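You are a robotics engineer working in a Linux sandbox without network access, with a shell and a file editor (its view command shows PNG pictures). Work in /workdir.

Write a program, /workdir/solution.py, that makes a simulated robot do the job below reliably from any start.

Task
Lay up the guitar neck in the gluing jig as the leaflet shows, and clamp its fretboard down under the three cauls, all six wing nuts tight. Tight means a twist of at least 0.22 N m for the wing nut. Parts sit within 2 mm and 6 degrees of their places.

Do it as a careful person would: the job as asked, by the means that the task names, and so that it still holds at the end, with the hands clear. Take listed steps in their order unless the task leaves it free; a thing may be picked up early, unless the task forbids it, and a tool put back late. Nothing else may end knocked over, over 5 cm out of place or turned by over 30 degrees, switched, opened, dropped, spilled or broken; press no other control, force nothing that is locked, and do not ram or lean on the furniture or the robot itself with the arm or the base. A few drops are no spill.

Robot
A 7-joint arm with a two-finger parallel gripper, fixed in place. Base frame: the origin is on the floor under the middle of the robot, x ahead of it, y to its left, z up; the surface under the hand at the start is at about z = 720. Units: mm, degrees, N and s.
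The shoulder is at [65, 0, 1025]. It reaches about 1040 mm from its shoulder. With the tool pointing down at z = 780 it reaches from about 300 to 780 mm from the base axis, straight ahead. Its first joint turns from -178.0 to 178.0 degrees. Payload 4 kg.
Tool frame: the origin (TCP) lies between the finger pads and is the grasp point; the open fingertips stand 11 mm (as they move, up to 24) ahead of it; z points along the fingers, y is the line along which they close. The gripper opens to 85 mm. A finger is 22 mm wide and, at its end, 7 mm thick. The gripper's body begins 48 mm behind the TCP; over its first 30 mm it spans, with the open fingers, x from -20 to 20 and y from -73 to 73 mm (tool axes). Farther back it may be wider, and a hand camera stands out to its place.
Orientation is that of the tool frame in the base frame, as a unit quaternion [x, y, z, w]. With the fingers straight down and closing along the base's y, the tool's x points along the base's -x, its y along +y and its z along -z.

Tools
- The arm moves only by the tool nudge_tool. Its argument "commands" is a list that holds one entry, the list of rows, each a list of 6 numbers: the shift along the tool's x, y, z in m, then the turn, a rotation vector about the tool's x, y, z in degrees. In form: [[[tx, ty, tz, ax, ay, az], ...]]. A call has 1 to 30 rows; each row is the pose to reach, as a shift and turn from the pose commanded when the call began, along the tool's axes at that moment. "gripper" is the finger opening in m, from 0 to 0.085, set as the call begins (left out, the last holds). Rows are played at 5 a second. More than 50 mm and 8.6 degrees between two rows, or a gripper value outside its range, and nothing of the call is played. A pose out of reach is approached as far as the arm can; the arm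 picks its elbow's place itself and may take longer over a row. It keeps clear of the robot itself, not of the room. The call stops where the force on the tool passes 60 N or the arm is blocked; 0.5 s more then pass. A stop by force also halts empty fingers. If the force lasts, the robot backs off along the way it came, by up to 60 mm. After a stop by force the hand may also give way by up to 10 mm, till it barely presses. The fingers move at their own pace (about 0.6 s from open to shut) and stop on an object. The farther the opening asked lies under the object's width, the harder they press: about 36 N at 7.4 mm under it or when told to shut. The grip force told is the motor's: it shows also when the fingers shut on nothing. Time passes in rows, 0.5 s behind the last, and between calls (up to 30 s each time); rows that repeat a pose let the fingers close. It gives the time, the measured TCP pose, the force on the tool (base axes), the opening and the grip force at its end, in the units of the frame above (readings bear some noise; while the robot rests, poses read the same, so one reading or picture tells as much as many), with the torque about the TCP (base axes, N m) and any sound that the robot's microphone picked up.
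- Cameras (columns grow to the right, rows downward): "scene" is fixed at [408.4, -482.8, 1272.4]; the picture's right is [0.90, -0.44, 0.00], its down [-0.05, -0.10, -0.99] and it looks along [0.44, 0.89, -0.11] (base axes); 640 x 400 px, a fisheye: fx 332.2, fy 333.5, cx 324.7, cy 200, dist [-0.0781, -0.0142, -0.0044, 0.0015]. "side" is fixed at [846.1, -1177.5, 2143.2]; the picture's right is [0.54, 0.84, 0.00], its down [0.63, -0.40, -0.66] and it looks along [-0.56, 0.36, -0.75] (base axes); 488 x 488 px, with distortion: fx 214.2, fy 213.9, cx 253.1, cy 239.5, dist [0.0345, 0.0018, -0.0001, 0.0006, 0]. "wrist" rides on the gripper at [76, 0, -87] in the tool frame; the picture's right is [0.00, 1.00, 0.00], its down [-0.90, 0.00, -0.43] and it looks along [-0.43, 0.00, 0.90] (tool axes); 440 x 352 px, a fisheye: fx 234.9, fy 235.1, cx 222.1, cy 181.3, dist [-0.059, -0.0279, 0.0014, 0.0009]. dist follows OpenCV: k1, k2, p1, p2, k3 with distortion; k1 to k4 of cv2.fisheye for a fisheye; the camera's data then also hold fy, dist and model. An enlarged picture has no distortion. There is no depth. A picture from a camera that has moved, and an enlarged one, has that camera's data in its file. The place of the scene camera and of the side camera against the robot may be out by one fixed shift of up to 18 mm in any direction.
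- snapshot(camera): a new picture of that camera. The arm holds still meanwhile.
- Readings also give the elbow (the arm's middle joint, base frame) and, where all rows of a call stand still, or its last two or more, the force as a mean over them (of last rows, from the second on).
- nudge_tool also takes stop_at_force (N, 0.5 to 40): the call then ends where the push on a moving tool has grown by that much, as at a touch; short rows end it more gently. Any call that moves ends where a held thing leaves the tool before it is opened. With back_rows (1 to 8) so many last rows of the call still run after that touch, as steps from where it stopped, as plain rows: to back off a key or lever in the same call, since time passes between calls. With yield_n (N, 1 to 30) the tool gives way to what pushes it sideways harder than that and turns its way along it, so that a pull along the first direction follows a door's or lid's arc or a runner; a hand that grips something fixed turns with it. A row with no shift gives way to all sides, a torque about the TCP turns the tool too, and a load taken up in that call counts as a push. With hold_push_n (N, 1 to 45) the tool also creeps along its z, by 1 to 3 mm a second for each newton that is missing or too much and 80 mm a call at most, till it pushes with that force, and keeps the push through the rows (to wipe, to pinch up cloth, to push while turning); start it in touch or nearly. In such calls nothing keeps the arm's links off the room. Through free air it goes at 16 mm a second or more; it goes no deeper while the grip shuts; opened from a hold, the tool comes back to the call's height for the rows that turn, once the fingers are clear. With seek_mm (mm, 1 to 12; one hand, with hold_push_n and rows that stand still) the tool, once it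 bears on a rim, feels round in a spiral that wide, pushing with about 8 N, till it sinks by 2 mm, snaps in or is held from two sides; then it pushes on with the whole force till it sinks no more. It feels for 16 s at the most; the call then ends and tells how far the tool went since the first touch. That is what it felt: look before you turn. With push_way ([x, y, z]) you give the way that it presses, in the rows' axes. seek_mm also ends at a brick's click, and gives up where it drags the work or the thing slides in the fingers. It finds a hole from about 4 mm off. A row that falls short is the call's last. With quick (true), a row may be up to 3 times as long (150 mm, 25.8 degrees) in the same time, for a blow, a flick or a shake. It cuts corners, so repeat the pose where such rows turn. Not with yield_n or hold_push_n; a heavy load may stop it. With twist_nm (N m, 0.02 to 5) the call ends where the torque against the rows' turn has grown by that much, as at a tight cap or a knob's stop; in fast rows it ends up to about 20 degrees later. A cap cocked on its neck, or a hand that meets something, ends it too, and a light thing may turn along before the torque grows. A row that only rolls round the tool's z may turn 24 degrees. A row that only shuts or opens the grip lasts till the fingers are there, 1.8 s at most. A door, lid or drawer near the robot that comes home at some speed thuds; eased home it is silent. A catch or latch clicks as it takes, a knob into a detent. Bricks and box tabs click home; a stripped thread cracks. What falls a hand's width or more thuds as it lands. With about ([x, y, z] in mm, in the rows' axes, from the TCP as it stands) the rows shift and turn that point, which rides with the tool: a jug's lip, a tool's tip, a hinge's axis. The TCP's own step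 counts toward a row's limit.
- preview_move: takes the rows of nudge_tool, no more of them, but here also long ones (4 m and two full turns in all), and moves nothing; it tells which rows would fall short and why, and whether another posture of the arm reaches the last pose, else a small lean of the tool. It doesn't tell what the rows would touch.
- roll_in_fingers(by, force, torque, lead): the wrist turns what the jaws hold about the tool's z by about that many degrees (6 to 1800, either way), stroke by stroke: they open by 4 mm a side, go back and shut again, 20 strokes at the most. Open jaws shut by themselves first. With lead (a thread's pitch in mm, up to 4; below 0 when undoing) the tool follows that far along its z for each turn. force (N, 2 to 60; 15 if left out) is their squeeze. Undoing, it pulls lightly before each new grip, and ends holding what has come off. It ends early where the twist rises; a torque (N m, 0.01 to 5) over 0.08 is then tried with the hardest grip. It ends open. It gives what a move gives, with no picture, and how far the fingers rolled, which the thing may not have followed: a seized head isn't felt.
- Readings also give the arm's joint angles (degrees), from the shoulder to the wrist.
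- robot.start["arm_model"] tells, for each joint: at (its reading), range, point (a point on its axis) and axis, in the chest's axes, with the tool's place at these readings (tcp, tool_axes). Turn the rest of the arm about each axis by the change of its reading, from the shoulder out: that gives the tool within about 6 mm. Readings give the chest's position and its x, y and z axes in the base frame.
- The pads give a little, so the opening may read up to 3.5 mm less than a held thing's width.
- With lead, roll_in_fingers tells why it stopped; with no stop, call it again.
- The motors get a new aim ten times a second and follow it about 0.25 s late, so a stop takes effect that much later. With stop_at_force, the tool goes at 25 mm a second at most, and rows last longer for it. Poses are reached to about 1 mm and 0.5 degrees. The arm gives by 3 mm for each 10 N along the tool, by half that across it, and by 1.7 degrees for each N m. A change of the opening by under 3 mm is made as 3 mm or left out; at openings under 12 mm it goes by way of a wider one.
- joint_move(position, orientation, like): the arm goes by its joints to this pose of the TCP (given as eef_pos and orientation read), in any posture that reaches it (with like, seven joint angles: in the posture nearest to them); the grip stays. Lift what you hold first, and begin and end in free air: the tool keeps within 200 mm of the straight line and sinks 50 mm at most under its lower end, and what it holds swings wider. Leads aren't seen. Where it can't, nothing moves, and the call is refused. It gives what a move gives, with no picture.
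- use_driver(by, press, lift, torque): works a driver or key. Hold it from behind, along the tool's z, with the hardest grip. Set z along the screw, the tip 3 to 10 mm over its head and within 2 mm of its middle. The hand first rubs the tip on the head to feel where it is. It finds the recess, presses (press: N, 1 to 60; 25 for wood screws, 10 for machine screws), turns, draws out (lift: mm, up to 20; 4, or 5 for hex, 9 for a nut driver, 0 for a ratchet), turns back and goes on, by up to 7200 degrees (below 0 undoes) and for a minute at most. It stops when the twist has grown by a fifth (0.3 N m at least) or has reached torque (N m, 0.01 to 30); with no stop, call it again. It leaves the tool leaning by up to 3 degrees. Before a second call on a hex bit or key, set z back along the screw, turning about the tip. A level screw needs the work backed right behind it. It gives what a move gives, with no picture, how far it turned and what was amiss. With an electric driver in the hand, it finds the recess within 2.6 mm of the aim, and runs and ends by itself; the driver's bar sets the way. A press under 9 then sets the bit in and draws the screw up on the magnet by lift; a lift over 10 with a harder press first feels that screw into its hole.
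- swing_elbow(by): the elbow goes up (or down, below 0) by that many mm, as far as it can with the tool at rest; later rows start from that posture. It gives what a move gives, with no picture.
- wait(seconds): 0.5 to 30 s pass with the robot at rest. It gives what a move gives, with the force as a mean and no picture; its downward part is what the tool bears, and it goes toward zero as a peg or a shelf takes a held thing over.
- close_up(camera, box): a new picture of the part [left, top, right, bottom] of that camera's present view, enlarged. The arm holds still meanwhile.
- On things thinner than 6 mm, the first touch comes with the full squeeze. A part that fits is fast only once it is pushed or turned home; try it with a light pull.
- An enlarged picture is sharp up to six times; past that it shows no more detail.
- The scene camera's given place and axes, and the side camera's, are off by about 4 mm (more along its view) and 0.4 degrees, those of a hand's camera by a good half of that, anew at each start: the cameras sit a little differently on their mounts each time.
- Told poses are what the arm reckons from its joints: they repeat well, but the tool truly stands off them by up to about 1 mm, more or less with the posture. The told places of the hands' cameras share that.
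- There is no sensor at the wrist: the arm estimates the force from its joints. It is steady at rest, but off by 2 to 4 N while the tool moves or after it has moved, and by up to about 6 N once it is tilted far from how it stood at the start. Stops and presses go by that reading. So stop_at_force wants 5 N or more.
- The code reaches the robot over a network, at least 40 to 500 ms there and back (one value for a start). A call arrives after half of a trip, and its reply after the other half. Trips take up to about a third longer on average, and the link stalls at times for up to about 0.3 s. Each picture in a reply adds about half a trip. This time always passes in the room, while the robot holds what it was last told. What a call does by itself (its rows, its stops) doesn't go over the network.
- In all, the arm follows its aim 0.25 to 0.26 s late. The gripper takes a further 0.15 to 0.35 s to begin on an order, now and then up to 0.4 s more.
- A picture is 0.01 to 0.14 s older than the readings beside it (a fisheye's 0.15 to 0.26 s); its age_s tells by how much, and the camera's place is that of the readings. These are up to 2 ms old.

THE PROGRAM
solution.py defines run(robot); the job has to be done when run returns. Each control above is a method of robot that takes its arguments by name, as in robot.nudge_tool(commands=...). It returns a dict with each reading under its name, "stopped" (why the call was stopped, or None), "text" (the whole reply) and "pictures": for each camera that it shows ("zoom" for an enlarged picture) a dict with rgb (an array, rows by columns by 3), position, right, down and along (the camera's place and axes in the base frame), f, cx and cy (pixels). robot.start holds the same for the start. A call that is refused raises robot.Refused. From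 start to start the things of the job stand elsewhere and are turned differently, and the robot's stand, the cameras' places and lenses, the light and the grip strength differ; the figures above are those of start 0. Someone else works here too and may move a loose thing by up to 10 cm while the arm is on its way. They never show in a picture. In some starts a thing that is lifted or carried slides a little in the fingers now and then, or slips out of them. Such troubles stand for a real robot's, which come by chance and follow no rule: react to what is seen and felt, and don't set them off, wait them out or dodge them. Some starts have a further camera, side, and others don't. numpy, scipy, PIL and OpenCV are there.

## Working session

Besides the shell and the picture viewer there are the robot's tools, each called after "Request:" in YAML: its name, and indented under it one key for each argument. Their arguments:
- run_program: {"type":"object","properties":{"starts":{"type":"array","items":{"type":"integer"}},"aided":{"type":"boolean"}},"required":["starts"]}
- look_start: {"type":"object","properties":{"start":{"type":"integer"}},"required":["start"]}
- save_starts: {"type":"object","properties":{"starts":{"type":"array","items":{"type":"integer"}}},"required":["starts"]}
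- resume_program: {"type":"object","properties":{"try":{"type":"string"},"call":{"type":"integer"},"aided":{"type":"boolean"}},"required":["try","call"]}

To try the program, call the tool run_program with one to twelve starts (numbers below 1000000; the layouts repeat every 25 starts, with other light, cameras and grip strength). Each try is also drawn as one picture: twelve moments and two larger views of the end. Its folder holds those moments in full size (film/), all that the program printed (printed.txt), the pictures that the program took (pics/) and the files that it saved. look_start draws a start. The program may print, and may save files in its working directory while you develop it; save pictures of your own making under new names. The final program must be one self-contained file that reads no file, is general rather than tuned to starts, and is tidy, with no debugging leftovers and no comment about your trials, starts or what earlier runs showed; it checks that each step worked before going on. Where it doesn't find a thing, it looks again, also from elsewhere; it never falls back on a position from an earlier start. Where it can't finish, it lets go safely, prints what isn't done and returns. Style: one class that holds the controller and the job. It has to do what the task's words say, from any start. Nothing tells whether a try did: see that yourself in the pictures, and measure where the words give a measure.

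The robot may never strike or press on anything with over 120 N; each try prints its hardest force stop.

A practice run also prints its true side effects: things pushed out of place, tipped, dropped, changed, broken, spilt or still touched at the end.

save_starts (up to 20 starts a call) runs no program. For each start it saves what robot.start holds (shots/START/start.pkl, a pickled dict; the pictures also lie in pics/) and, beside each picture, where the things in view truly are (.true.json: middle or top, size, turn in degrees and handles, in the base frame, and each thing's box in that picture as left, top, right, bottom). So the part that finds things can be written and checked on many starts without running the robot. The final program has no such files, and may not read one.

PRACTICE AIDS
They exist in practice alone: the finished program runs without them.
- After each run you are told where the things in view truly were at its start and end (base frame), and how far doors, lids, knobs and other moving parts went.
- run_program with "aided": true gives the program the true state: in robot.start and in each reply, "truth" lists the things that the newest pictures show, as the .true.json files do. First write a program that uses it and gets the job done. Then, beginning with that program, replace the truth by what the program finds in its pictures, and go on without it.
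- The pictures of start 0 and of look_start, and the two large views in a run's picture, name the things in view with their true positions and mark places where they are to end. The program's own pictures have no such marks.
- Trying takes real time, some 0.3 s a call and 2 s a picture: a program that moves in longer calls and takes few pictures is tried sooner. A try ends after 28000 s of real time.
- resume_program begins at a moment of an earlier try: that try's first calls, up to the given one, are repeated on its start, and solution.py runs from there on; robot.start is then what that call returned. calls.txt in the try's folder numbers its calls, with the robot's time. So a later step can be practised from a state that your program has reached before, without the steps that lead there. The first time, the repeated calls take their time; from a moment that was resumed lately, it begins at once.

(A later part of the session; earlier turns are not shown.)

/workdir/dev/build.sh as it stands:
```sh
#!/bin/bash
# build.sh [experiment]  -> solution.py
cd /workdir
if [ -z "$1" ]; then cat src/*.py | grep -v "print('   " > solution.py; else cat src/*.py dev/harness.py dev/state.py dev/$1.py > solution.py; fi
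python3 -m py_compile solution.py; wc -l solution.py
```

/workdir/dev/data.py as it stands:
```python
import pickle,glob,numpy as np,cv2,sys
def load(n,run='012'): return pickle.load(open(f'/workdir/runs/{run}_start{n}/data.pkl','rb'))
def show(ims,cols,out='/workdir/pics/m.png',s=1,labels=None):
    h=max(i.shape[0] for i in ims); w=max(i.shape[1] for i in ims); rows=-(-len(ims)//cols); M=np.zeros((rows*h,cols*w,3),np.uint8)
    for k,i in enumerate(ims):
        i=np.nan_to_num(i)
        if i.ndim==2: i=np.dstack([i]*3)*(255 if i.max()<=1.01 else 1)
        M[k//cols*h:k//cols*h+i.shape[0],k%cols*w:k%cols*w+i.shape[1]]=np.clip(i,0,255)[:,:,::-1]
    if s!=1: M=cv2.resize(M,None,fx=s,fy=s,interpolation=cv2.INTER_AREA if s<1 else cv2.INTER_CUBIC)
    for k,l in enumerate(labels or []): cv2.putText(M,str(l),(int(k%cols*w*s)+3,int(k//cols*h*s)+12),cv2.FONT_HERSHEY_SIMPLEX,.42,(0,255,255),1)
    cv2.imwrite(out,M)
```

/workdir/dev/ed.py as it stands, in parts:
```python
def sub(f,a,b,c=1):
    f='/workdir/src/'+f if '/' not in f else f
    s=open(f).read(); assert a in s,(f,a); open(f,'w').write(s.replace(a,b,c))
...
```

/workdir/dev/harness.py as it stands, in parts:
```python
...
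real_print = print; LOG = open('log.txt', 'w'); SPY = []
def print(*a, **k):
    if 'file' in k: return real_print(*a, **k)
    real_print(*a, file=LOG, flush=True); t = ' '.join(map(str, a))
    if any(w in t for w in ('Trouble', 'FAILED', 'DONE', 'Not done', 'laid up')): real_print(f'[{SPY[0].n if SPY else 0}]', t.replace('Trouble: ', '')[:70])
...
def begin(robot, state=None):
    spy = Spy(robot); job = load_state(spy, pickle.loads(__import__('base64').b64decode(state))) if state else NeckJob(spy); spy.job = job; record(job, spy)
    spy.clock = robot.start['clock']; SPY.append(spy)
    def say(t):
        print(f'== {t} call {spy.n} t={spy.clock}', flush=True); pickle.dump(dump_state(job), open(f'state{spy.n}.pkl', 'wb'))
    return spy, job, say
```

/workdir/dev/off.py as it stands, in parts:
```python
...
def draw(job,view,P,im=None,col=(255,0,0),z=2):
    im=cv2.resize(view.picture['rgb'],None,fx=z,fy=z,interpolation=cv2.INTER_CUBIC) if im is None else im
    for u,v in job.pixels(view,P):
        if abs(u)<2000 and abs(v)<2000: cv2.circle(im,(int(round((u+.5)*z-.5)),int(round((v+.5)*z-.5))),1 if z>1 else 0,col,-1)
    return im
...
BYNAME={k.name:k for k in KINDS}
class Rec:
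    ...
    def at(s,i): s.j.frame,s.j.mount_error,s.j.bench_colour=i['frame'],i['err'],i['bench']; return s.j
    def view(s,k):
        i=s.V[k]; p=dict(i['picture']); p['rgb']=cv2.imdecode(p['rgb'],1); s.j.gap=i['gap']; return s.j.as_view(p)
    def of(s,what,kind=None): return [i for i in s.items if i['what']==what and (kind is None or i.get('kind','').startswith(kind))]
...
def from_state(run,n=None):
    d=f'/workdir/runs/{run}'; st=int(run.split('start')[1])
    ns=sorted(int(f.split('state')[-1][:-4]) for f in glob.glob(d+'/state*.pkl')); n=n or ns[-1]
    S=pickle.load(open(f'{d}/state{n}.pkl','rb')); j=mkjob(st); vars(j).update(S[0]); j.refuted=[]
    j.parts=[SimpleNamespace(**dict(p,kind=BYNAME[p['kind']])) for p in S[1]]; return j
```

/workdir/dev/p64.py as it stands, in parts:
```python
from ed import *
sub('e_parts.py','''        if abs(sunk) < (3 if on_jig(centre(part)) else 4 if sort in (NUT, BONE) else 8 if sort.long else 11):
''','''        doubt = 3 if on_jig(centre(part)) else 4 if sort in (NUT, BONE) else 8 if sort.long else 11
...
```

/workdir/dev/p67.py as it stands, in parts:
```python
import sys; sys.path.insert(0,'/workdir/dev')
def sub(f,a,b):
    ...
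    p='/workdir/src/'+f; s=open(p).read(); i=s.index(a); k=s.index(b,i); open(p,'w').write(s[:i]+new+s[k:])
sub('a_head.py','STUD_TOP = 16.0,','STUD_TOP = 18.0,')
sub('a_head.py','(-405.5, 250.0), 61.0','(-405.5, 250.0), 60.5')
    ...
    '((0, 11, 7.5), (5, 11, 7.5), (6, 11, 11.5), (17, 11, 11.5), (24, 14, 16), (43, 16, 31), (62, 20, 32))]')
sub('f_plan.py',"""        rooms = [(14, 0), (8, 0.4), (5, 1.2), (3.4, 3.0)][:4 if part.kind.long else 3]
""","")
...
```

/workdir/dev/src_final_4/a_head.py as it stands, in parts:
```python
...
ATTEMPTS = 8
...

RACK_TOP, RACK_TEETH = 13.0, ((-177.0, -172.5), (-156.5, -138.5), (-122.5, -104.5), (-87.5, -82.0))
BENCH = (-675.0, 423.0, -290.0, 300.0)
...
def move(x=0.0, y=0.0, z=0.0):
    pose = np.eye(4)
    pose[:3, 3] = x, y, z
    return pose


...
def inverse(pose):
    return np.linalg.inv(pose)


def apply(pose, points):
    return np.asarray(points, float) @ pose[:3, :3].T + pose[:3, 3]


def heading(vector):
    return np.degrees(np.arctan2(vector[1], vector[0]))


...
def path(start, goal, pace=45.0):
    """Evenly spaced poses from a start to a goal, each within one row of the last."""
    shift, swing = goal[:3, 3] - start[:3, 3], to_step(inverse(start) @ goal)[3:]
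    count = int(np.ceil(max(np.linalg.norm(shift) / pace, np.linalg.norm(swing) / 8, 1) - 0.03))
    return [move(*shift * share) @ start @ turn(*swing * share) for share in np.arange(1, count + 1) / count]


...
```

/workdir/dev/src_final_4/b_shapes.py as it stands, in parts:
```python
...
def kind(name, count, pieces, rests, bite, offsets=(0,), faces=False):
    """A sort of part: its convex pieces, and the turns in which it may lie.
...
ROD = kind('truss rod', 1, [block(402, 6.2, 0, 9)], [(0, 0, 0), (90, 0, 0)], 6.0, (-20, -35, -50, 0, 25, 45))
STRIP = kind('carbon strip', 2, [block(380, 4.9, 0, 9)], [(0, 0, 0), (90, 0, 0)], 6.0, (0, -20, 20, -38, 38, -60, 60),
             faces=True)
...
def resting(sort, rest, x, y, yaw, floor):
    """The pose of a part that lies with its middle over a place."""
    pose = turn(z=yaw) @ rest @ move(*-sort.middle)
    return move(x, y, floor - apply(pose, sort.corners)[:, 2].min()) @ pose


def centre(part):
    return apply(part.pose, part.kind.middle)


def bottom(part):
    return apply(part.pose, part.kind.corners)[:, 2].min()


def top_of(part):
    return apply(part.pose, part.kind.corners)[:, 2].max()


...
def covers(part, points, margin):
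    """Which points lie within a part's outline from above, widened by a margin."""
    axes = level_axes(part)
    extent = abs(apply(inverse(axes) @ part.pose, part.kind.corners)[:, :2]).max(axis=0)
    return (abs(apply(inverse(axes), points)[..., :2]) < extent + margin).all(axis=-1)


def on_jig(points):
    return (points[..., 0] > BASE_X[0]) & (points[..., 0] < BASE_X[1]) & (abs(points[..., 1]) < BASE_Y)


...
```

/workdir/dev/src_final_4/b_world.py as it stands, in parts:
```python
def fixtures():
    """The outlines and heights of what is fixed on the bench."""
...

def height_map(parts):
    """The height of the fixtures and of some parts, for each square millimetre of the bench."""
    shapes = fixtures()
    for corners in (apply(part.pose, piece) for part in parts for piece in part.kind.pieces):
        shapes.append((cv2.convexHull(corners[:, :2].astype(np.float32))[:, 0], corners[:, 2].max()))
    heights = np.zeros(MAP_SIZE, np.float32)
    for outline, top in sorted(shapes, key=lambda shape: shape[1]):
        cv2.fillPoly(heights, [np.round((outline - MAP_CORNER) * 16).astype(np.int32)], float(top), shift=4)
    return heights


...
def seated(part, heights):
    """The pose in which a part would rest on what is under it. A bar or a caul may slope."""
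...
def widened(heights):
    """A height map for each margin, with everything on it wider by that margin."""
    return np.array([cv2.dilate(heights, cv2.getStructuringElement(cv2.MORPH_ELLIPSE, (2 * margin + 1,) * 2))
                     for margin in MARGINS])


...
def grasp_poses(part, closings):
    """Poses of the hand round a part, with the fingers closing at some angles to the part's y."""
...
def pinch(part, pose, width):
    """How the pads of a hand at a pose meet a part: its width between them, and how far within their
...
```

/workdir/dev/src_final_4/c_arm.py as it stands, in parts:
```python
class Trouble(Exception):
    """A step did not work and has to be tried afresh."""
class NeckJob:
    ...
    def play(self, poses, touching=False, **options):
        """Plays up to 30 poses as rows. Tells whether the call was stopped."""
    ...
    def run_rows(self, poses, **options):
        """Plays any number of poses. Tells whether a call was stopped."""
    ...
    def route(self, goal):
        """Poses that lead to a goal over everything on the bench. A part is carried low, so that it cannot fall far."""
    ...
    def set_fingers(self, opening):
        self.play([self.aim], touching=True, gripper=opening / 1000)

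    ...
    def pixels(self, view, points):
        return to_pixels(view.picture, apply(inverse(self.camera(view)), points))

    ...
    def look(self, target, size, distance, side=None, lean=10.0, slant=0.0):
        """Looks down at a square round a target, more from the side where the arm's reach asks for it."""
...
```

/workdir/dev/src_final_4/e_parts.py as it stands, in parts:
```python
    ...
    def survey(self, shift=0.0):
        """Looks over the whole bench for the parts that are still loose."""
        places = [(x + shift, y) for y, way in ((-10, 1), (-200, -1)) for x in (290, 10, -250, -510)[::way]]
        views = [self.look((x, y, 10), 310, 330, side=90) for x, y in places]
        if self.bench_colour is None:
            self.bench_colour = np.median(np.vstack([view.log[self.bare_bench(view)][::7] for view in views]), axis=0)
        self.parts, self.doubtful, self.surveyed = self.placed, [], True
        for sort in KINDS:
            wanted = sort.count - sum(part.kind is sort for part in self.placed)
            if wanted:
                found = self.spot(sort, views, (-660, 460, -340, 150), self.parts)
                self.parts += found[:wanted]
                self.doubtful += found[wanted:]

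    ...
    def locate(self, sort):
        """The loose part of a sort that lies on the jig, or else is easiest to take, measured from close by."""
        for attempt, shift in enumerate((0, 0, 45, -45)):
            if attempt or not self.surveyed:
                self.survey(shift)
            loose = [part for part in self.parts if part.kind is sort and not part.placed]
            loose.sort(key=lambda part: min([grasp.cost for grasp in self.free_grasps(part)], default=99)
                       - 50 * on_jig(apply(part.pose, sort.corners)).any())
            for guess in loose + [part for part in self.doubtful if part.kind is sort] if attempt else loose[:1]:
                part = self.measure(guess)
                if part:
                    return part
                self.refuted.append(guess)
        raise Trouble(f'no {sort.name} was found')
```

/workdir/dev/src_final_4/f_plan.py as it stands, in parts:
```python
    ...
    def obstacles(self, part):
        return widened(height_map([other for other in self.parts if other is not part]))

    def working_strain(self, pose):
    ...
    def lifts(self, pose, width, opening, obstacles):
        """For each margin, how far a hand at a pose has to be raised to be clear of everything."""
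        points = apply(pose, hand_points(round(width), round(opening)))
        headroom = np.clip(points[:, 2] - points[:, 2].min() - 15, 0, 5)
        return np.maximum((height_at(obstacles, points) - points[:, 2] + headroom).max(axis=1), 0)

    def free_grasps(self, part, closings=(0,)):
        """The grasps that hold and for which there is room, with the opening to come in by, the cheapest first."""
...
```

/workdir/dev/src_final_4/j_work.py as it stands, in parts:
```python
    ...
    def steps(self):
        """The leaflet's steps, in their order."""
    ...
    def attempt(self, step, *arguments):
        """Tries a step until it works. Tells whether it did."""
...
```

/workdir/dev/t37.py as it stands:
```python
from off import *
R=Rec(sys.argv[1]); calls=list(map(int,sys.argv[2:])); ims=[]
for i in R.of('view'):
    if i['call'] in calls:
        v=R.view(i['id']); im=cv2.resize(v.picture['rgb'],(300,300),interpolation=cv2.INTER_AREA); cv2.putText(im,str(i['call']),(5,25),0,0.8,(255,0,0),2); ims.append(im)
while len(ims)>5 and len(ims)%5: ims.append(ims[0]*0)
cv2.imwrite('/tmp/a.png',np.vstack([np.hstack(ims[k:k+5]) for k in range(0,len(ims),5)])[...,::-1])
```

View /tmp/a.png

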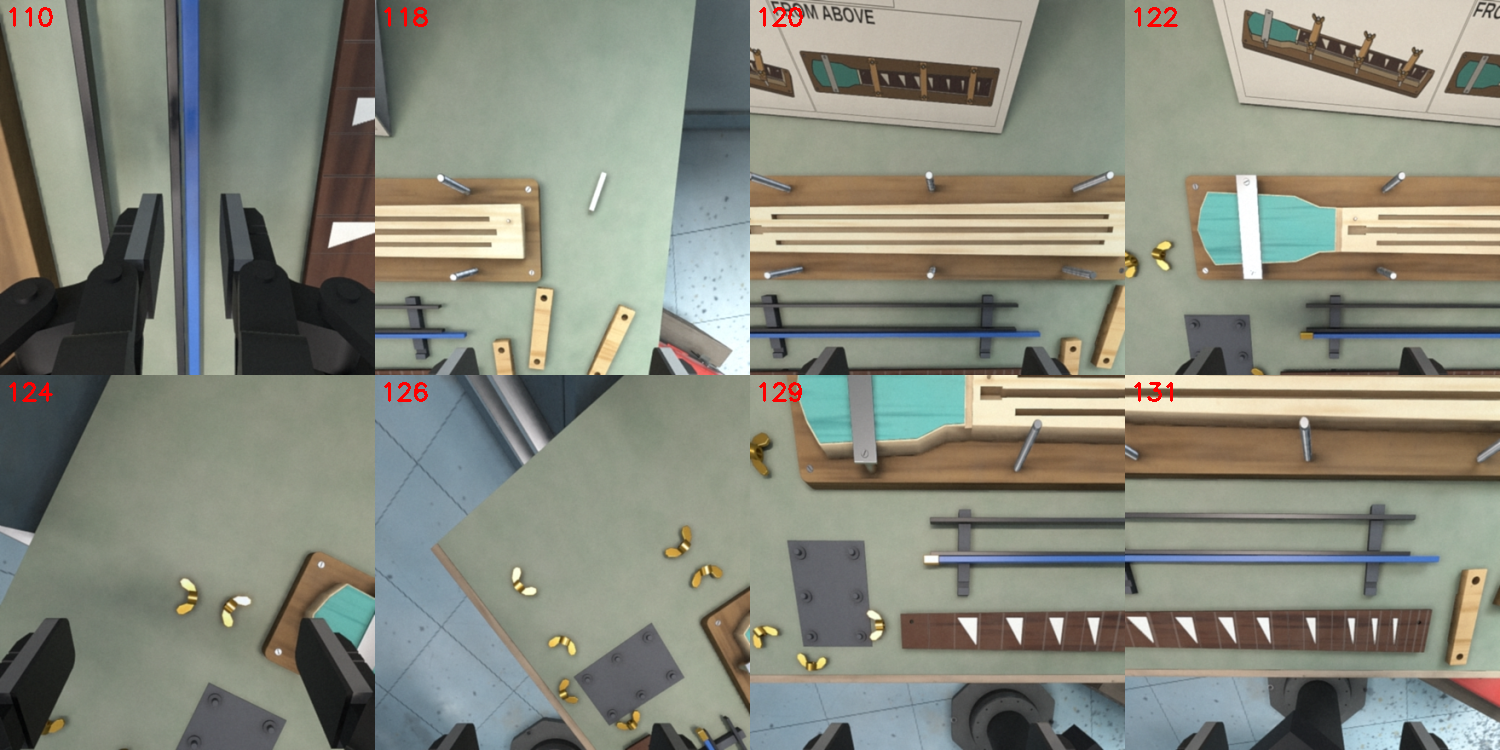

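```bash
cd /workdir; cat > dev/p68.py <<'E'
import sys; sys.path.insert(0,'/workdir/dev')
from ed import *
sub('e_parts.py','''        """Looks over the whole bench for the parts that are still loose."""
''','''        """Looks over the whole bench for the parts that are still loose.

        One that a fallen bar now hides is taken to lie where it was last seen.
        """
''')
sub('e_parts.py','''        self.parts, self.doubtful, self.surveyed = self.placed, [], True
''','''        earlier = [part for part in self.parts if not part.placed]
        self.parts, self.doubtful, self.surveyed = self.placed, [], True
''')
sub('e_parts.py','''                self.parts += found[:wanted]
''','''                bars = [part for part in self.parts if part.kind.long and not part.placed]
                found[:0] = [part for part in earlier if part.kind is sort
                             and any(covers(bar, centre(part), 9) for bar in bars)
                             and not any(covers(guess, centre(part), 3) for guess in found[:wanted])]
                self.parts += found[:wanted]
''')
sub('e_parts.py','''                       - 50 * on_jig(apply(part.pose, sort.corners)).any())
''','''                       - 50 * on_jig(apply(part.pose, sort.corners)).any() - sort.long * centre(part)[1] / 100)
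''')
sub('b_world.py','''def height_map(parts):
    """The height of the fixtures and of some parts, for each square millimetre of the bench."""
    shapes = fixtures()
    for corners in (apply(part.pose, piece) for part in parts for piece in part.kind.pieces):
        shapes.append((cv2.convexHull(corners[:, :2].astype(np.float32))[:, 0], corners[:, 2].max()))
''','''def height_map(parts, berth=0.0):
    """The height of the fixtures and of some parts, for each square millimetre. Loose ones are higher by a berth."""
    shapes = fixtures()
    for part in parts:
        for corners in (apply(part.pose, piece) for piece in part.kind.pieces):
            outline = cv2.convexHull(corners[:, :2].astype(np.float32))[:, 0]
            shapes.append((outline, corners[:, 2].max() + (0 if part.placed else berth)))
''')
sub('f_plan.py','''        return widened(height_map([other for other in self.parts if other is not part]))
''','''        return widened(height_map([other for other in self.parts if other is not part], 1.2))
''')
E
python3 dev/p68.py; grep -n "obstacles(None)\|purchase" src/f_plan.py; cat > dev/exp_n.py <<'E'
def run(robot):
    spy, job, say = begin(robot)
    global ATTEMPTS; ATTEMPTS = 4
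    try:
        job.attempt(job.measure_up)
        job.parts = [SimpleNamespace(kind=STRIP, placed=False, pose=resting(STRIP, np.eye(4), -75, y, 0, 8)) for y in (-96, -130)]
        job.astray = True; job.survey(); say('survey')
        print('DONE', [(centre(p).round().tolist()) for p in job.parts if p.kind.long])
        print('DONE', job.attempt(job.lay_bar, ROD, 5.7, 0)); say('rod')
        print('DONE', job.attempt(job.lay_bar, STRIP, 10, 14)); say('strip')
        print('DONE', job.attempt(job.lay_bar, STRIP, 10, -14)); say('strip')
    except Exception: traceback.print_exc(file=__import__('sys').stdout)
E
dev/build.sh exp_n
```

```text
128:                    if (purchase := self.lifts(over, 0, 0, everything)[3]) > 3:
129:                        yield 15 / purchase, start, end
153:        skin, others, everything = apply(part.pose, part.kind.skin), widened(heights), self.obstacles(None)
1962 solution.py
```

```bash
cd /workdir; python3 - <<'E'
import sys; sys.path.insert(0,'/workdir/dev')
from ed import *
sub('f_plan.py',"widened(heights), self.obstacles(None)","widened(heights), widened(height_map(self.parts))")
E
dev/build.sh; awk 'length>120' solution.py; dev/build.sh exp_n
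```

```text
1866 solution.py
1962 solution.py
```

Request:
resume_program:
  try: "067_start192"
  call: 62
  aided: true

```text
start 192: the program crashed; ended at 139 s after 0 calls; force stops 0; side effects: none; picture: runs/068_start192/film.png
truly, at the start (base frame, mm): truss rod middle [281.0, 394.0, 733.0], turned -45.0 degrees; carbon strip middle [305.0, 418.0, 733.0], turned -45.0 degrees; carbon strip middle [329.0, 442.0, 733.0], turned -45.0 degrees; slotted fretboard middle [241.0, 354.0, 731.0], turned -45.0 degrees; cork-faced caul middle [445.0, 172.0, 729.0], turned -42.0 degrees; cork-faced caul middle [589.0, 101.0, 729.0], turned -66.0 degrees; cork-faced caul middle [536.0, 187.0, 729.0], turned -53.0 degrees; wing nut middle [61.0, 545.0, 727.0], turned -132.0 degrees
truly, at the end (base frame, mm): truss rod middle [308.0, 404.0, 737.0], turned -45.0 degrees; carbon strip middle [305.0, 418.0, 733.0], turned -45.0 degrees; carbon strip middle [329.0, 442.0, 733.0], turned -45.0 degrees; slotted fretboard middle [241.0, 354.0, 731.0], turned -45.0 degrees; bone nut middle [714.0, 260.0, 726.0], turned 116.0 degrees; cork-faced caul middle [445.0, 172.0, 729.0], turned -42.0 degrees; cork-faced caul middle [589.0, 101.0, 729.0], turned -66.0 degrees; cork-faced caul middle [536.0, 187.0, 729.0], turned -53.0 degrees; wing nut middle [-52.0, 640.0, 727.0], turned -12.0 degrees; wing nut middle [-36.0, 574.0, 727.0], turned 125.0 degrees; wing nut middle [61.0, 545.0, 727.0], turned -132.0 degrees
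Traceback (most recent call last):
  File "solution.py", line 1952, in run
    spy, job, say = begin(robot)
                    ~~~~~^^^^^^^
  File "solution.py", line 1945, in begin
    spy = Spy(robot); job = load_state(spy, pickle.loads(__import__('base64').b64decode(state))) if state else NeckJob(spy); spy.job = job; record(job, spy)
                                                                                                               ~~~~~~~^^^^^
  File "solution.py", line 516, in __init__
    self.lens = robot.start['pictures']['wrist']
                ~~~~~~~~~~~~~~~~~~~~~~~^^^^^^^^^
KeyError: 'wrist'
```

```bash
cd /workdir; sed -i "s/^    spy, job, say = begin(robot)$/    robot.start['pictures'] = robot.snapshot(camera='wrist')['pictures']\n    spy, job, say = begin(robot)/" dev/exp_n.py; dev/build.sh exp_n
```

```text
1963 solution.py
```

Request:
resume_program:
  try: "067_start192"
  call: 62
  aided: true

```text
start 192: the program ran to its end; ended at 1375 s after 535 calls; force stops 0; side effects: none; picture: runs/069_start192/film.png
truly, at the start (base frame, mm): truss rod middle [281.0, 394.0, 733.0], turned -45.0 degrees; carbon strip middle [305.0, 418.0, 733.0], turned -45.0 degrees; carbon strip middle [329.0, 442.0, 733.0], turned -45.0 degrees; slotted fretboard middle [241.0, 354.0, 731.0], turned -45.0 degrees; cork-faced caul middle [445.0, 172.0, 729.0], turned -42.0 degrees; cork-faced caul middle [589.0, 101.0, 729.0], turned -66.0 degrees; cork-faced caul middle [536.0, 187.0, 729.0], turned -53.0 degrees; wing nut middle [61.0, 545.0, 727.0], turned -132.0 degrees
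truly, at the end (base frame, mm): truss rod middle [305.0, 402.0, 737.0], turned -45.0 degrees; carbon strip middle [301.0, 415.0, 737.0], turned -45.0 degrees; carbon strip middle [466.0, 460.0, 755.0], turned -45.0 degrees; slotted fretboard middle [241.0, 354.0, 731.0], turned -45.0 degrees; bone nut middle [714.0, 260.0, 726.0], turned 116.0 degrees; cork-faced caul middle [445.0, 172.0, 729.0], turned -42.0 degrees; cork-faced caul middle [589.0, 101.0, 729.0], turned -66.0 degrees; cork-faced caul middle [536.0, 187.0, 729.0], turned -53.0 degrees; wing nut middle [-36.0, 574.0, 727.0], turned 125.0 degrees; wing nut middle [61.0, 545.0, 727.0], turned -132.0 degrees
truly, parts that move: tool box lid turns from 0 (shut) to 105 (open) degrees: -0 at the start, -0 to -0 on the way, -0 at the end
[43] DONE [[-76.0, -220.0, 11.0], [-52.0, -136.0, 12.0], [-76.0, -96.0, 12.
[56] the fingers did not shut on the truss rod.
[87] the fingers did not shut on the truss rod.
[118] the fingers did not shut on the truss rod.
[149] the fingers did not shut on the truss rod.
[149] DONE False
[193] DONE True
[313] no carbon strip was found.
[401] no carbon strip was found.
[469] no carbon strip was found.
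[533] no carbon strip was found.
[533] DONE False
```

```bash
cd /workdir; cat runs/069_start192/log.txt | cut -c1-200 | head -60; sed -n 52,58p runs/069_start192/moves.txt | cut -c1-220;  sed -n 84,88p runs/069_start192/moves.txt | cut -c1-220; python3 dev/t37.py 069_start192 45 47 49 51 52 53 54 55
```

```text
== survey call 43 t=219.8
DONE [[-76.0, -220.0, 11.0], [-52.0, -136.0, 12.0], [-76.0, -96.0, 12.0], [-260.0, -126.0, 12.0]]
  [52] settle truss rod at [ -54.1 -137.5   17.8] tilt 1 share 0.91 score 0.84
Trouble: the fingers did not shut on the truss rod.
  [83] settle truss rod at [ -53.5 -136.6   17.3] tilt 0 share 0.80 score 0.83
Trouble: the fingers did not shut on the truss rod.
  [114] settle truss rod at [ -53.6 -136.6   17. ] tilt 0 share 0.74 score 0.83
Trouble: the fingers did not shut on the truss rod.
  [145] settle truss rod at [ -53.5 -136.7   16.8] tilt 0 share 0.74 score 0.82
Trouble: the fingers did not shut on the truss rod.
DONE False
== rod call 149 t=492.1
  [173] settle carbon strip at [-75.3 -96.1  11.7] tilt 0 share 0.88 score 0.61
   along 4 0.44
   short 0.33 bite 5.7 pitch 1.0
   feel -0.2 0.2 0.5
DONE True
== strip call 193 t=597.5
  [201] settle carbon strip at [-247.3 -135.6   16.1] tilt 0 share 0.58 score 0.42
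  [225] settle carbon strip at [-247.1 -135.6   16. ] tilt 0 share 0.58 score 0.40
  [233] settle carbon strip at [  -4.5 -291.7   -3.8] tilt 0 share 0.69 score 0.04
  [241] settle carbon strip at [-487.2 -292.    -7.5] tilt 0 share 0.89 score 0.14
  [249] settle carbon strip at [ 102.2 -135.3   15.7] tilt 0 share 0.72 score 0.38
  [273] settle carbon strip at [-247.3 -135.5   16.8] tilt 0 share 0.58 score 0.40
  [281] settle carbon strip at [-226.5 -292.1   -8.6] tilt 1 share 0.88 score 0.10
  [289] settle carbon strip at [ 148.  -293.6   -4. ] tilt 0 share 0.45 score 0.18
  [313] settle carbon strip at [-311.4 -135.3   15.3] tilt 0 share 0.65 score 0.35
Trouble: no carbon strip was found.
  [356] settle carbon strip at [214.8  13.5  37.6] tilt 0 share 0.67 score 0.32
  [401] settle carbon strip at [-436.2 -190.1   14.1] tilt 90 share 0.03 score 0.00
Trouble: no carbon strip was found.
Trouble: no carbon strip was found.
Trouble: no carbon strip was found.
DONE False
== strip call 533 t=1374.8
52 close_up {'camera': 'wrist', 'box': [145, 43, 291, 189]}
53 260.9 nudge_tool {'commands': 16, 'gripper': np.float64(0.02020000134894142)} p [-29.0, -138.3, 67.7] F [0.3, 0.4, 0.0] T [-0.15, -0.03, -0.08] gap 20.4 0.1 [60, 41, 8, 102, -9, 38, -91] None []
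54 close_up {'camera': 'wrist', 'box': [115, 88, 317, 291]}
55 263.6 nudge_tool {'commands': 6, 'stop_at_force': 12} p [-29.3, -137.5, 35.7] F [1.0, -0.6, -0.6] T [0.01, 0.16, 0.05] gap 20.4 0.0 [59, 44, 8, 102, -10, 34, -91] None ['mean force: [1.09, -0.58, -0.74]']
56 269.2 nudge_tool {'commands': 1, 'gripper': 0.0} p [-29.0, -134.0, 37.2] F [4.0, 2.8, -1.5] T [0.12, -0.06, -0.12] gap 11.2 36.9 [59, 44, 8, 102, -10, 34, -91] None ['mean force: [3.75, 2.51, -1.35]']
57 270.8 nudge_tool {'commands': 1, 'gripper': 0.0212} p [-29.0, -134.0, 37.1] F [1.1, -1.3, -0.6] T [0.07, 0.04, -0.06] gap 21.2 0.0 [59, 44, 8, 102, -10, 34, -91] None ['mean force: [1.15, -1.22, -0.72]']
58 272.5 nudge_tool {'commands': 5} p [-28.8, -137.4, 75.9] F [1.1, -0.2, -0.7] T [-0.16, 0.07, 0.02] gap 21.2 0.0 [60, 40, 9, 101, -9, 40, -91] None []
84 336.2 nudge_tool {'commands': 16, 'gripper': np.float64(0.02020000083253458)} p [-29.1, -136.9, 68.2] F [1.5, -0.5, -0.8] T [-0.01, 0.15, 0.02] gap 20.7 0.1 [39, 43, -23, 101, 23, 41, 61] None []
85 close_up {'camera': 'wrist', 'box': [117, 88, 319, 290]}
86 338.8 nudge_tool {'commands': 6, 'stop_at_force': 12} p [-29.7, -136.2, 35.9] F [0.8, -0.5, -1.0] T [-0.06, 0.12, 0.01] gap 20.7 0.0 [41, 47, -21, 102, 25, 36, 59] None ['mean force: [0.73, -0.4, -1.22]']
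87 344.4 nudge_tool {'commands': 1, 'gripper': 0.0} p [-29.3, -133.8, 36.5] F [3.4, 2.4, -1.1] T [-0.09, 0.11, 0.03] gap 11.2 36.5 [41, 46, -21, 101, 25, 36, 59] None ['mean force: [3.17, 2.12, -1.06]']
88 345.4 nudge_tool {'commands': 1, 'gripper': 0.0212} p [-29.6, -136.7, 35.6] F [0.5, 0.5, -0.9] T [-0.22, 0.13, 0.03] gap 21.2 0.1 [41, 46, -21, 102, 25, 36, 59] None ['mean force: [1.65, 1.1, -0.75]']
```

View /tmp/a.png

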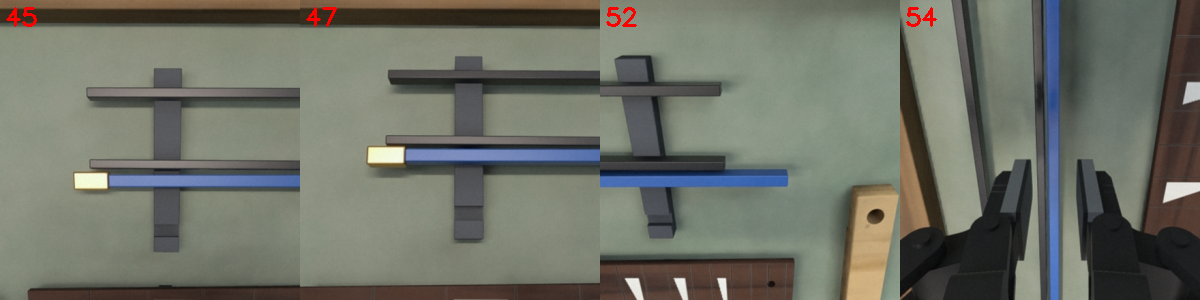

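```bash
cd /workdir; python3 - <<'E'
import sys; sys.path.insert(0,'/workdir/dev')
from ed import *
sub('e_parts.py',"and not any(covers(guess, centre(part), 3) for guess in found[:wanted])]","and all(np.linalg.norm(centre(guess) - centre(part)) > 20 for guess in found[:wanted])]")
E
dev/build.sh; awk 'length>120' solution.py; dev/build.sh exp_n
```

```text
1866 solution.py
1963 solution.py
```

Request:
resume_program:
  try: "067_start192"
  call: 62
  aided: true

```text
start 192: the program ran to its end; ended at 1511 s after 588 calls; force stops 0; side effects: none; picture: runs/070_start192/film.png
truly, at the start (base frame, mm): truss rod middle [281.0, 394.0, 733.0], turned -45.0 degrees; carbon strip middle [305.0, 418.0, 733.0], turned -45.0 degrees; carbon strip middle [329.0, 442.0, 733.0], turned -45.0 degrees; slotted fretboard middle [241.0, 354.0, 731.0], turned -45.0 degrees; cork-faced caul middle [445.0, 172.0, 729.0], turned -42.0 degrees; cork-faced caul middle [589.0, 101.0, 729.0], turned -66.0 degrees; cork-faced caul middle [536.0, 187.0, 729.0], turned -53.0 degrees; wing nut middle [61.0, 545.0, 727.0], turned -132.0 degrees
truly, at the end (base frame, mm): truss rod middle [309.0, 405.0, 737.0], turned -45.0 degrees; carbon strip middle [305.0, 418.0, 733.0], turned -45.0 degrees; carbon strip middle [466.0, 460.0, 755.0], turned -45.0 degrees; slotted fretboard middle [241.0, 354.0, 731.0], turned -45.0 degrees; bone nut middle [714.0, 260.0, 726.0], turned 116.0 degrees; cork-faced caul middle [445.0, 172.0, 729.0], turned -42.0 degrees; cork-faced caul middle [589.0, 101.0, 729.0], turned -66.0 degrees; cork-faced caul middle [536.0, 187.0, 729.0], turned -53.0 degrees; wing nut middle [-36.0, 574.0, 727.0], turned 125.0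 degrees; wing nut middle [61.0, 545.0, 727.0], turned -132.0 degrees; leaflet middle [519.0, 698.0, 853.0], turned -49.0 degrees
[43] DONE [[-74.0, -220.0, 11.0], [-52.0, -136.0, 12.0], [-75.0, -130.0, 12
[136] the truss rod does not come to lie well.
[245] the truss rod does not come to lie well.
[354] the truss rod does not come to lie well.
[463] the truss rod does not come to lie well.
[463] DONE False
[507] DONE True
[515] the hand has no room to take the carbon strip.
[539] the hand has no room to take the carbon strip.
[563] the hand has no room to take the carbon strip.
[587] the hand has no room to take the carbon strip.
[587] DONE False
```

```bash
cd /workdir; cat runs/070_start192/log.txt | cut -c1-200 | head -14; grep "stop_at_force" runs/070_start192/moves.txt | cut -c1-200 | head -16; cd dev; cat > t66.py <<'E'
from off import *
j=from_state('070_start192',43); R=Rec('070_start192'); i=R.of('settle','truss')[0]
rod=[p for p in j.parts if p.kind is ROD][0]; rod.pose=i['result']
under=[o for o in j.parts if o is not rod and top_of(o)<bottom(rod)+5]
print(centre(rod),bottom(rod),[(o.kind.name,top_of(o).round(1)) for o in under])
seat=seated(rod,cv2.erode(height_map(under),np.ones((5,5)))); print(apply(seat,ROD.middle))
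fits=[f for f in R.of('fit','truss')]; 
for pose in (i['result'],seat):
    rod.pose=pose; ob=j.obstacles(rod); G=j.free_grasps(rod); print(centre(rod),len(G),[round(g.cost,1) for g in G[:3]])
    g=[g for g in grasp_poses(rod,(0,))][0]
    for room in (14,5):
        L=j.lifts(g.pose,g.width,g.width+room,ob); print(L,[pinch(rod,move(z=l)@g.pose,g.width) for l in L])
E
python3 t66.py
```

```text
== survey call 43 t=220.5
DONE [[-74.0, -220.0, 11.0], [-52.0, -136.0, 12.0], [-75.0, -130.0, 12.0], [-76.0, -96.0, 12.0]]
  [52] settle truss rod at [ -53.7 -137.5   17.8] tilt 1 share 0.91 score 0.84
  [64] settle truss rod at [ -53.7 -137.5   17.7] tilt 1 share 0.91 score 0.84
  [76] settle truss rod at [ -53.7 -137.6   17.6] tilt 1 share 0.90 score 0.83
  [88] settle truss rod at [ -53.7 -137.5   17.5] tilt 1 share 0.91 score 0.84
  [100] settle truss rod at [ -54.1 -137.3   17.8] tilt 1 share 0.91 score 0.84
  [112] settle truss rod at [ -53.4 -137.5   17.8] tilt 1 share 0.90 score 0.84
  [124] settle truss rod at [ -53.9 -137.4   16.7] tilt 1 share 0.93 score 0.84
  [136] settle truss rod at [ -53.9 -137.4   17.3] tilt 1 share 0.91 score 0.84
Trouble: the truss rod does not come to lie well.
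  [161] settle truss rod at [ -53.9 -137.6   16.7] tilt 1 share 0.91 score 0.84
  [173] settle truss rod at [ -53.9 -137.4   17.6] tilt 1 share 0.93 score 0.84
  [185] settle truss rod at [ -53.7 -137.6   18.1] tilt 1 share 0.92 score 0.84
23 189.4 nudge_tool {'commands': 8, 'stop_at_force': 18.0} p [100.2, -0.1, 63.8] F [-1.9, -3.1, 10.9] T [-0.23, 0.25, -0.04] gap 0.0 26.9 [48, 55, 16, 71, -16, 57, 16] None ['mean force: [-1.74, -3.01
26 195.5 nudge_tool {'commands': 8, 'stop_at_force': 18.0} p [-99.7, 1.0, 63.8] F [-0.9, -3.5, 9.7] T [-0.27, 0.02, 0.0] gap 0.0 26.9 [66, 56, 16, 66, -16, 59, -4] None ['mean force: [-0.95, -3.52, 9.
54 268.7 nudge_tool {'commands': 9, 'stop_at_force': 10.0} p [-53.9, -142.6, 45.7] F [1.5, -1.1, 1.1] T [-0.06, 0.11, 0.02] gap 0.0 29.5 [63, 43, 8, 102, -10, 35, -94] stopped in row 8: the force on t
66 296.8 nudge_tool {'commands': 9, 'stop_at_force': 10.0} p [-54.0, -142.8, 45.4] F [-0.8, -0.9, 0.7] T [-0.12, -0.06, -0.03] gap 0.0 30.0 [40, 47, -28, 101, 32, 40, 50] stopped in row 8: the force o
78 325.5 nudge_tool {'commands': 9, 'stop_at_force': 10.0} p [-89.7, -142.3, 45.5] F [1.7, -0.3, 0.4] T [-0.02, 0.17, 0.08] gap 0.0 29.0 [69, 44, 11, 101, -12, 37, -96] stopped in row 8: the force on 
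90 353.0 nudge_tool {'commands': 9, 'stop_at_force': 10.0} p [-90.0, -142.5, 45.6] F [0.7, -0.7, 1.0] T [-0.06, 0.12, -0.1] gap 0.0 29.6 [41, 49, -34, 99, 38, 43, 41] stopped in row 8: the force on th
102 381.3 nudge_tool {'commands': 9, 'stop_at_force': 10.0} p [-18.0, -142.6, 45.6] F [0.6, -2.2, 0.4] T [0.12, 0.16, -0.04] gap 0.0 29.3 [61, 43, 12, 104, -15, 35, -85] stopped in row 8: the force on
114 409.2 nudge_tool {'commands': 9, 'stop_at_force': 10.0} p [-18.2, -142.5, 45.4] F [0.3, -0.5, 1.0] T [-0.12, 0.12, 0.11] gap 0.0 29.4 [33, 47, -31, 102, 36, 40, 51] stopped in row 8: the force on 
126 437.9 nudge_tool {'commands': 9, 'stop_at_force': 10.0} p [-123.9, -142.4, 45.4] F [0.3, -1.2, 1.0] T [-0.08, 0.06, -0.01] gap 0.0 26.8 [75, 45, 14, 98, -16, 39, -97] stopped in row 8: the force o
163 523.3 nudge_tool {'commands': 9, 'stop_at_force': 10.0} p [-124.7, -143.0, 45.3] F [-0.3, -0.4, 1.0] T [-0.12, -0.12, 0.0] gap 0.0 29.3 [48, 49, -29, 97, 32, 42, 43] stopped in row 8: the force on
175 552.2 nudge_tool {'commands': 9, 'stop_at_force': 10.0} p [16.7, -141.9, 45.4] F [0.1, -0.8, 0.9] T [-0.15, -0.04, -0.06] gap 0.0 27.3 [57, 42, 12, 104, -14, 35, -81] stopped in row 8: the force o
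187 580.5 nudge_tool {'commands': 9, 'stop_at_force': 10.0} p [15.8, -142.6, 45.7] F [0.5, -0.7, 0.6] T [-0.16, 0.2, -0.06] gap 0.0 26.9 [32, 46, -26, 104, 31, 38, 59] stopped in row 8: the force on t
199 607.7 nudge_tool {'commands': 9, 'stop_at_force': 10.0} p [-53.8, -147.6, 45.5] F [0.5, 0.1, -0.4] T [-0.23, 0.02, -0.04] gap 0.0 26.7 [53, 43, -7, 103, 9, 34, -20] stopped in row 8: the force on 
211 634.8 nudge_tool {'commands': 9, 'stop_at_force': 10.0} p [-159.8, -142.5, 45.6] F [0.7, -1.2, -0.1] T [-0.11, 0.12, -0.12] gap 0.0 29.9 [76, 46, 11, 95, -12, 40, -104] stopped in row 9: the force
223 663.3 nudge_tool {'commands': 9, 'stop_at_force': 10.0} p [-159.2, -143.2, 45.4] F [-0.1, 0.4, -0.3] T [-0.26, -0.12, 0.16] gap 0.0 29.2 [52, 50, -28, 94, 31, 44, 40] stopped in row 8: the force o
235 690.2 nudge_tool {'commands': 9, 'stop_at_force': 10.0} p [-89.6, -146.7, 45.5] F [-0.6, -0.2, 0.6] T [-0.26, -0.1, 0.0] gap 0.0 26.7 [56, 44, -8, 101, 10, 35, -26] stopped in row 8: the force on 
[ -53.75 -137.55   17.83] 12.605811882935782 [('fretboard', np.float64(14.0)), ('carbon strip', np.float64(17.0)), ('carbon strip', np.float64(17.0)), ('wing nut', np.float64(14.5)), ('wing nut', np.float64(14.5)), ('wing nut', np.float64(14.5)), ('wing nut', np.float64(14.5)), ('wing nut', np.float64(14.5)), ('wing nut', np.float64(14.5)), ('bone nut', np.float64(12.0))]
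[ -53.75 -137.55   12.5 ]
[ -53.75 -137.55   17.83] 84 [np.float64(0.8), np.float64(0.8), np.float64(1.0)]
[1.69 1.69 1.69 1.69] [(np.float64(6.198295881399761), np.float64(4.146111174181765)), (np.float64(6.198295881399761), np.float64(4.146111174181765)), (np.float64(6.198295881399761), np.float64(4.146111174181765)), (np.float64(6.198295881399761), np.float64(4.146111174181765))]
[1.72 1.72 1.72 1.72] [(np.float64(6.198295881399761), np.float64(4.1190907127272105)), (np.float64(6.198295881399761), np.float64(4.1190907127272105)), (np.float64(6.198295881399761), np.float64(4.1190907127272105)), (np.float64(6.198295881399761), np.float64(4.1190907127272105))]
[ -53.75 -137.55   12.5 ] 0 []
[7.2 7.2 7.2 7.2] [(np.float64(6.2), 0.0), (np.float64(6.2), 0.0), (np.float64(6.2), 0.0), (np.float64(6.2), 0.0)]
[7.22 7.22 7.22 7.22] [(np.float64(6.2), 0.0), (np.float64(6.2), 0.0), (np.float64(6.2), 0.0), (np.float64(6.2), 0.0)]
```

```bash
cd /workdir/dev; cat > t67.py <<'E'
from off import *
R=Rec('070_start192'); ims=[]
for i in R.of('view'):
    if i['call'] in (45,47,49,50,51,52):
        j=R.at(i); v=R.view(i['id']); x=-225.5 if i['call']<48 else 75
        P=np.array([(x+dx,y,13) for t in RACK_TEETH for y in t for dx in np.arange(-14,15,2) if abs(dx)>8])
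        z=5; im=draw(j,v,P,z=z); c=(j.pixels(v,np.array([[x,-135,10]]))[0]*z).astype(int)
        crop=np.zeros((1000,340,3),np.uint8); s=im[max(c[1]-500,0):c[1]+500,max(c[0]-170,0):c[0]+170]; crop[:s.shape[0],:s.shape[1]]=s
        ims.append((255*(crop/255.)**0.6).astype(np.uint8))
cv2.imwrite('/tmp/a.png',np.hstack(ims)[...,::-1])
E
python3 t67.py
```

```text
(no output)
```

View /tmp/a.png

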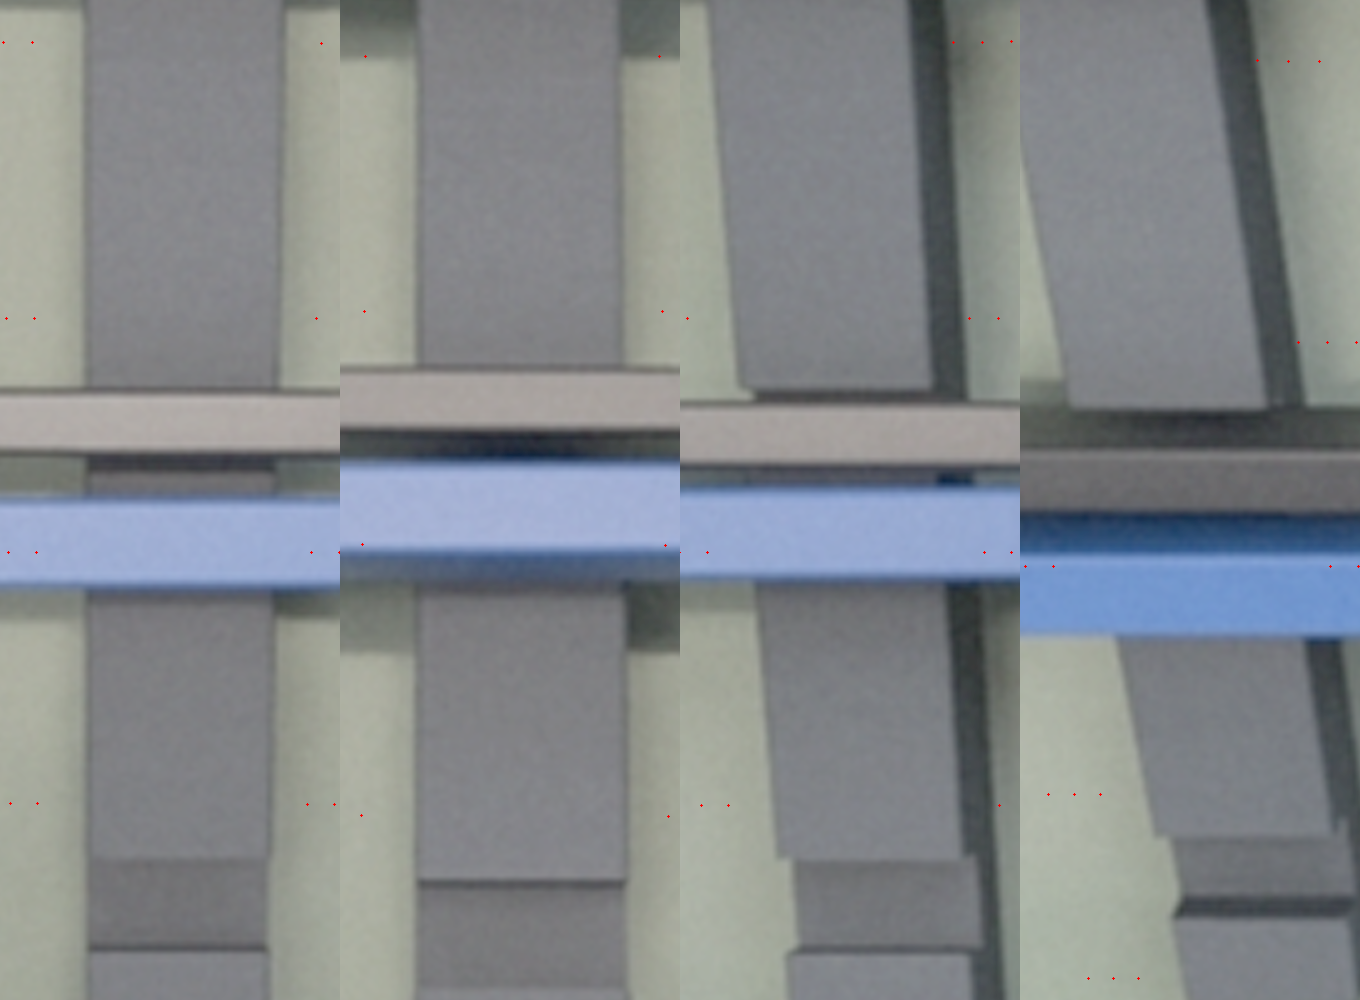

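```bash
cd /workdir; python3 - <<'E'
import sys; sys.path.insert(0,'/workdir/dev')
from ed import *
sub('a_head.py',"((-177.0, -172.5), (-156.5, -138.5), (-122.5, -104.5), (-87.5, -82.0))","((-177.0, -168.0), (-160.0, -133.5), (-126.5, -99.5), (-92.5, -82.0))")
E
cd dev; python3 t66.py | cut -c1-200; cat > t68.py <<'E'
# seats of bars and boards as measured in logged runs: old and new rack
from off import *
import off
new=RACK_TEETH; old=((-177.0, -172.5), (-156.5, -138.5), (-122.5, -104.5), (-87.5, -82.0)); n=0
off.RACK_TEETH=old; Ho=cv2.erode(height_map([]),np.ones((5,5))); off.RACK_TEETH=new; Hn=cv2.erode(height_map([]),np.ones((5,5)))
for f in sorted(glob.glob('/workdir/runs/0[456]*/rec.pkl')):
    run=f.split('/')[-2]; F=open(f,'rb')
    while True:
        try: i=pickle.load(F)
        except Exception: break
        if i['what']=='settle' and i['share']>0.6 and i['score']>0.4 and BYNAME[i['kind']].long:
            p=SimpleNamespace(kind=BYNAME[i['kind']],pose=i['result']); a,b=(apply(seated(p,H),p.kind.middle)[2] for H in (Ho,Hn)); n+=1
            if abs(a-b)>0.5 and run[:3] not in('069','070'): print(run,i['call'],i['kind'],centre(p).round(1),round(heading(p.pose[:3,0]),1),round(a,1),round(b,1))
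print(n)
E
python3 t68.py; cd ..; dev/build.sh exp_n
```

```text
[ -53.75 -137.55   17.83] 12.605811882935782 [('fretboard', np.float64(14.0)), ('carbon strip', np.float64(17.0)), ('carbon strip', np.float64(17.0)), ('wing nut', np.float64(14.5)), ('wing nut', np.f
[ -53.75 -137.55   17.5 ]
[ -53.75 -137.55   17.83] 84 [np.float64(0.8), np.float64(0.8), np.float64(1.0)]
[1.69 1.69 1.69 1.69] [(np.float64(6.198295881399761), np.float64(4.146111174181765)), (np.float64(6.198295881399761), np.float64(4.146111174181765)), (np.float64(6.198295881399761), np.float64(4.1461
[1.72 1.72 1.72 1.72] [(np.float64(6.198295881399761), np.float64(4.1190907127272105)), (np.float64(6.198295881399761), np.float64(4.1190907127272105)), (np.float64(6.198295881399761), np.float64(4.11
[ -53.75 -137.55   17.5 ] 84 [np.float64(0.9), np.float64(0.9), np.float64(1.1)]
[2.2 2.2 2.2 2.2] [(np.float64(6.2), np.float64(3.8030760913423727)), (np.float64(6.2), np.float64(3.8030760913423727)), (np.float64(6.2), np.float64(3.8030760913423727)), (np.float64(6.2), np.float64
[2.22 2.22 2.22 2.22] [(np.float64(6.2), np.float64(3.776055629887818)), (np.float64(6.2), np.float64(3.776055629887818)), (np.float64(6.2), np.float64(3.776055629887818)), (np.float64(6.2), np.float6
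043_start50 366 truss rod [ -74.7 -125.8   15.5] 170.1 13.8 16.1
046_start50 105 truss rod [ -75.4 -157.8   15.5] 0.2 11.1 16.1
054_start42 143 carbon strip [ -56.5 -101.9   16.1] -0.3 12.5 17.5
054_start42 204 fretboard [ -29.2 -110.3   14.5] 1.7 14.4 16.0
204
1963 solution.py
```

Request:
resume_program:
  try: "067_start192"
  call: 62
  aided: true

```text
start 192: the program ran to its end; ended at 428 s after 129 calls; force stops 0; side effects: none; picture: runs/071_start192/film.png
truly, at the start (base frame, mm): truss rod middle [281.0, 394.0, 733.0], turned -45.0 degrees; carbon strip middle [305.0, 418.0, 733.0], turned -45.0 degrees; carbon strip middle [329.0, 442.0, 733.0], turned -45.0 degrees; slotted fretboard middle [241.0, 354.0, 731.0], turned -45.0 degrees; cork-faced caul middle [445.0, 172.0, 729.0], turned -42.0 degrees; cork-faced caul middle [589.0, 101.0, 729.0], turned -66.0 degrees; cork-faced caul middle [536.0, 187.0, 729.0], turned -53.0 degrees; wing nut middle [61.0, 545.0, 727.0], turned -132.0 degrees
truly, at the end (base frame, mm): truss rod middle [447.0, 459.0, 755.0], turned -45.0 degrees; carbon strip middle [447.0, 440.0, 755.0], turned -45.0 degrees; carbon strip middle [466.0, 460.0, 755.0], turned -45.0 degrees; slotted fretboard middle [241.0, 354.0, 731.0], turned -45.0 degrees; bone nut middle [714.0, 260.0, 726.0], turned 116.0 degrees; cork-faced caul middle [445.0, 172.0, 729.0], turned -42.0 degrees; cork-faced caul middle [589.0, 101.0, 729.0], turned -66.0 degrees; cork-faced caul middle [536.0, 187.0, 729.0], turned -53.0 degrees; wing nut middle [-36.0, 574.0, 727.0], turned 125.0 degrees; wing nut middle [61.0, 545.0, 727.0], turned -132.0 degrees; leaflet middle [519.0, 698.0, 853.0], turned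 -49.0 degrees
[43] DONE [[-76.0, -220.0, 11.0], [-54.0, -136.0, 12.0], [-75.0, -130.0, 12
[72] DONE True
[100] DONE True
[128] DONE True
```

```bash
cd /workdir; cat > dev/exp_o.py <<'E'
def run(robot):
    spy, job, say = begin(robot); rng = np.random.default_rng(int(abs(robot.start['pictures']['wrist']['f']) * 1000) + 1)
    carry = job.carry; todo = [False]
    def c(pose):
        if todo[0]:
            todo[0] = False; rows = job.route(pose @ inverse(job.held.grip)); n = int(rng.uniform(0.05, 0.9) * len(rows)) + 1
            job.run_rows(rows[:n]); K = job.held.part.kind; at = apply(job.tool @ job.held.grip, K.middle).round()
            job.held = None; job.set_fingers(job.gap + 12); job.play([job.aim] * 3, touching=True)
            raise Trouble(f'let {K.name} go at {at}')
        carry(pose)
    job.carry = c
    global ATTEMPTS; ATTEMPTS = 4
    try:
        for name, step, *args in job.steps()[:5]:
            todo[0] = name != 'finding the jig'
            ok = job.attempt(step, *args); say(step.__name__)
            if not ok: break
        job.attempt(job.withdraw); job.look((0, -60, 40), 400, 330)
        T = [(t['name'][:3], apply(inverse(job.frame), t['centre']).round().astype(int).tolist(), t['tilt']) for t in spy.truth if t['name'][:3] in ('tru', 'car', 'slo')]
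        print('DONE' if ok else 'FAILED'); real_print(T)
    except Exception: traceback.print_exc(file=__import__('sys').stdout)
E
dev/build.sh exp_o
```

```text
1971 solution.py
```

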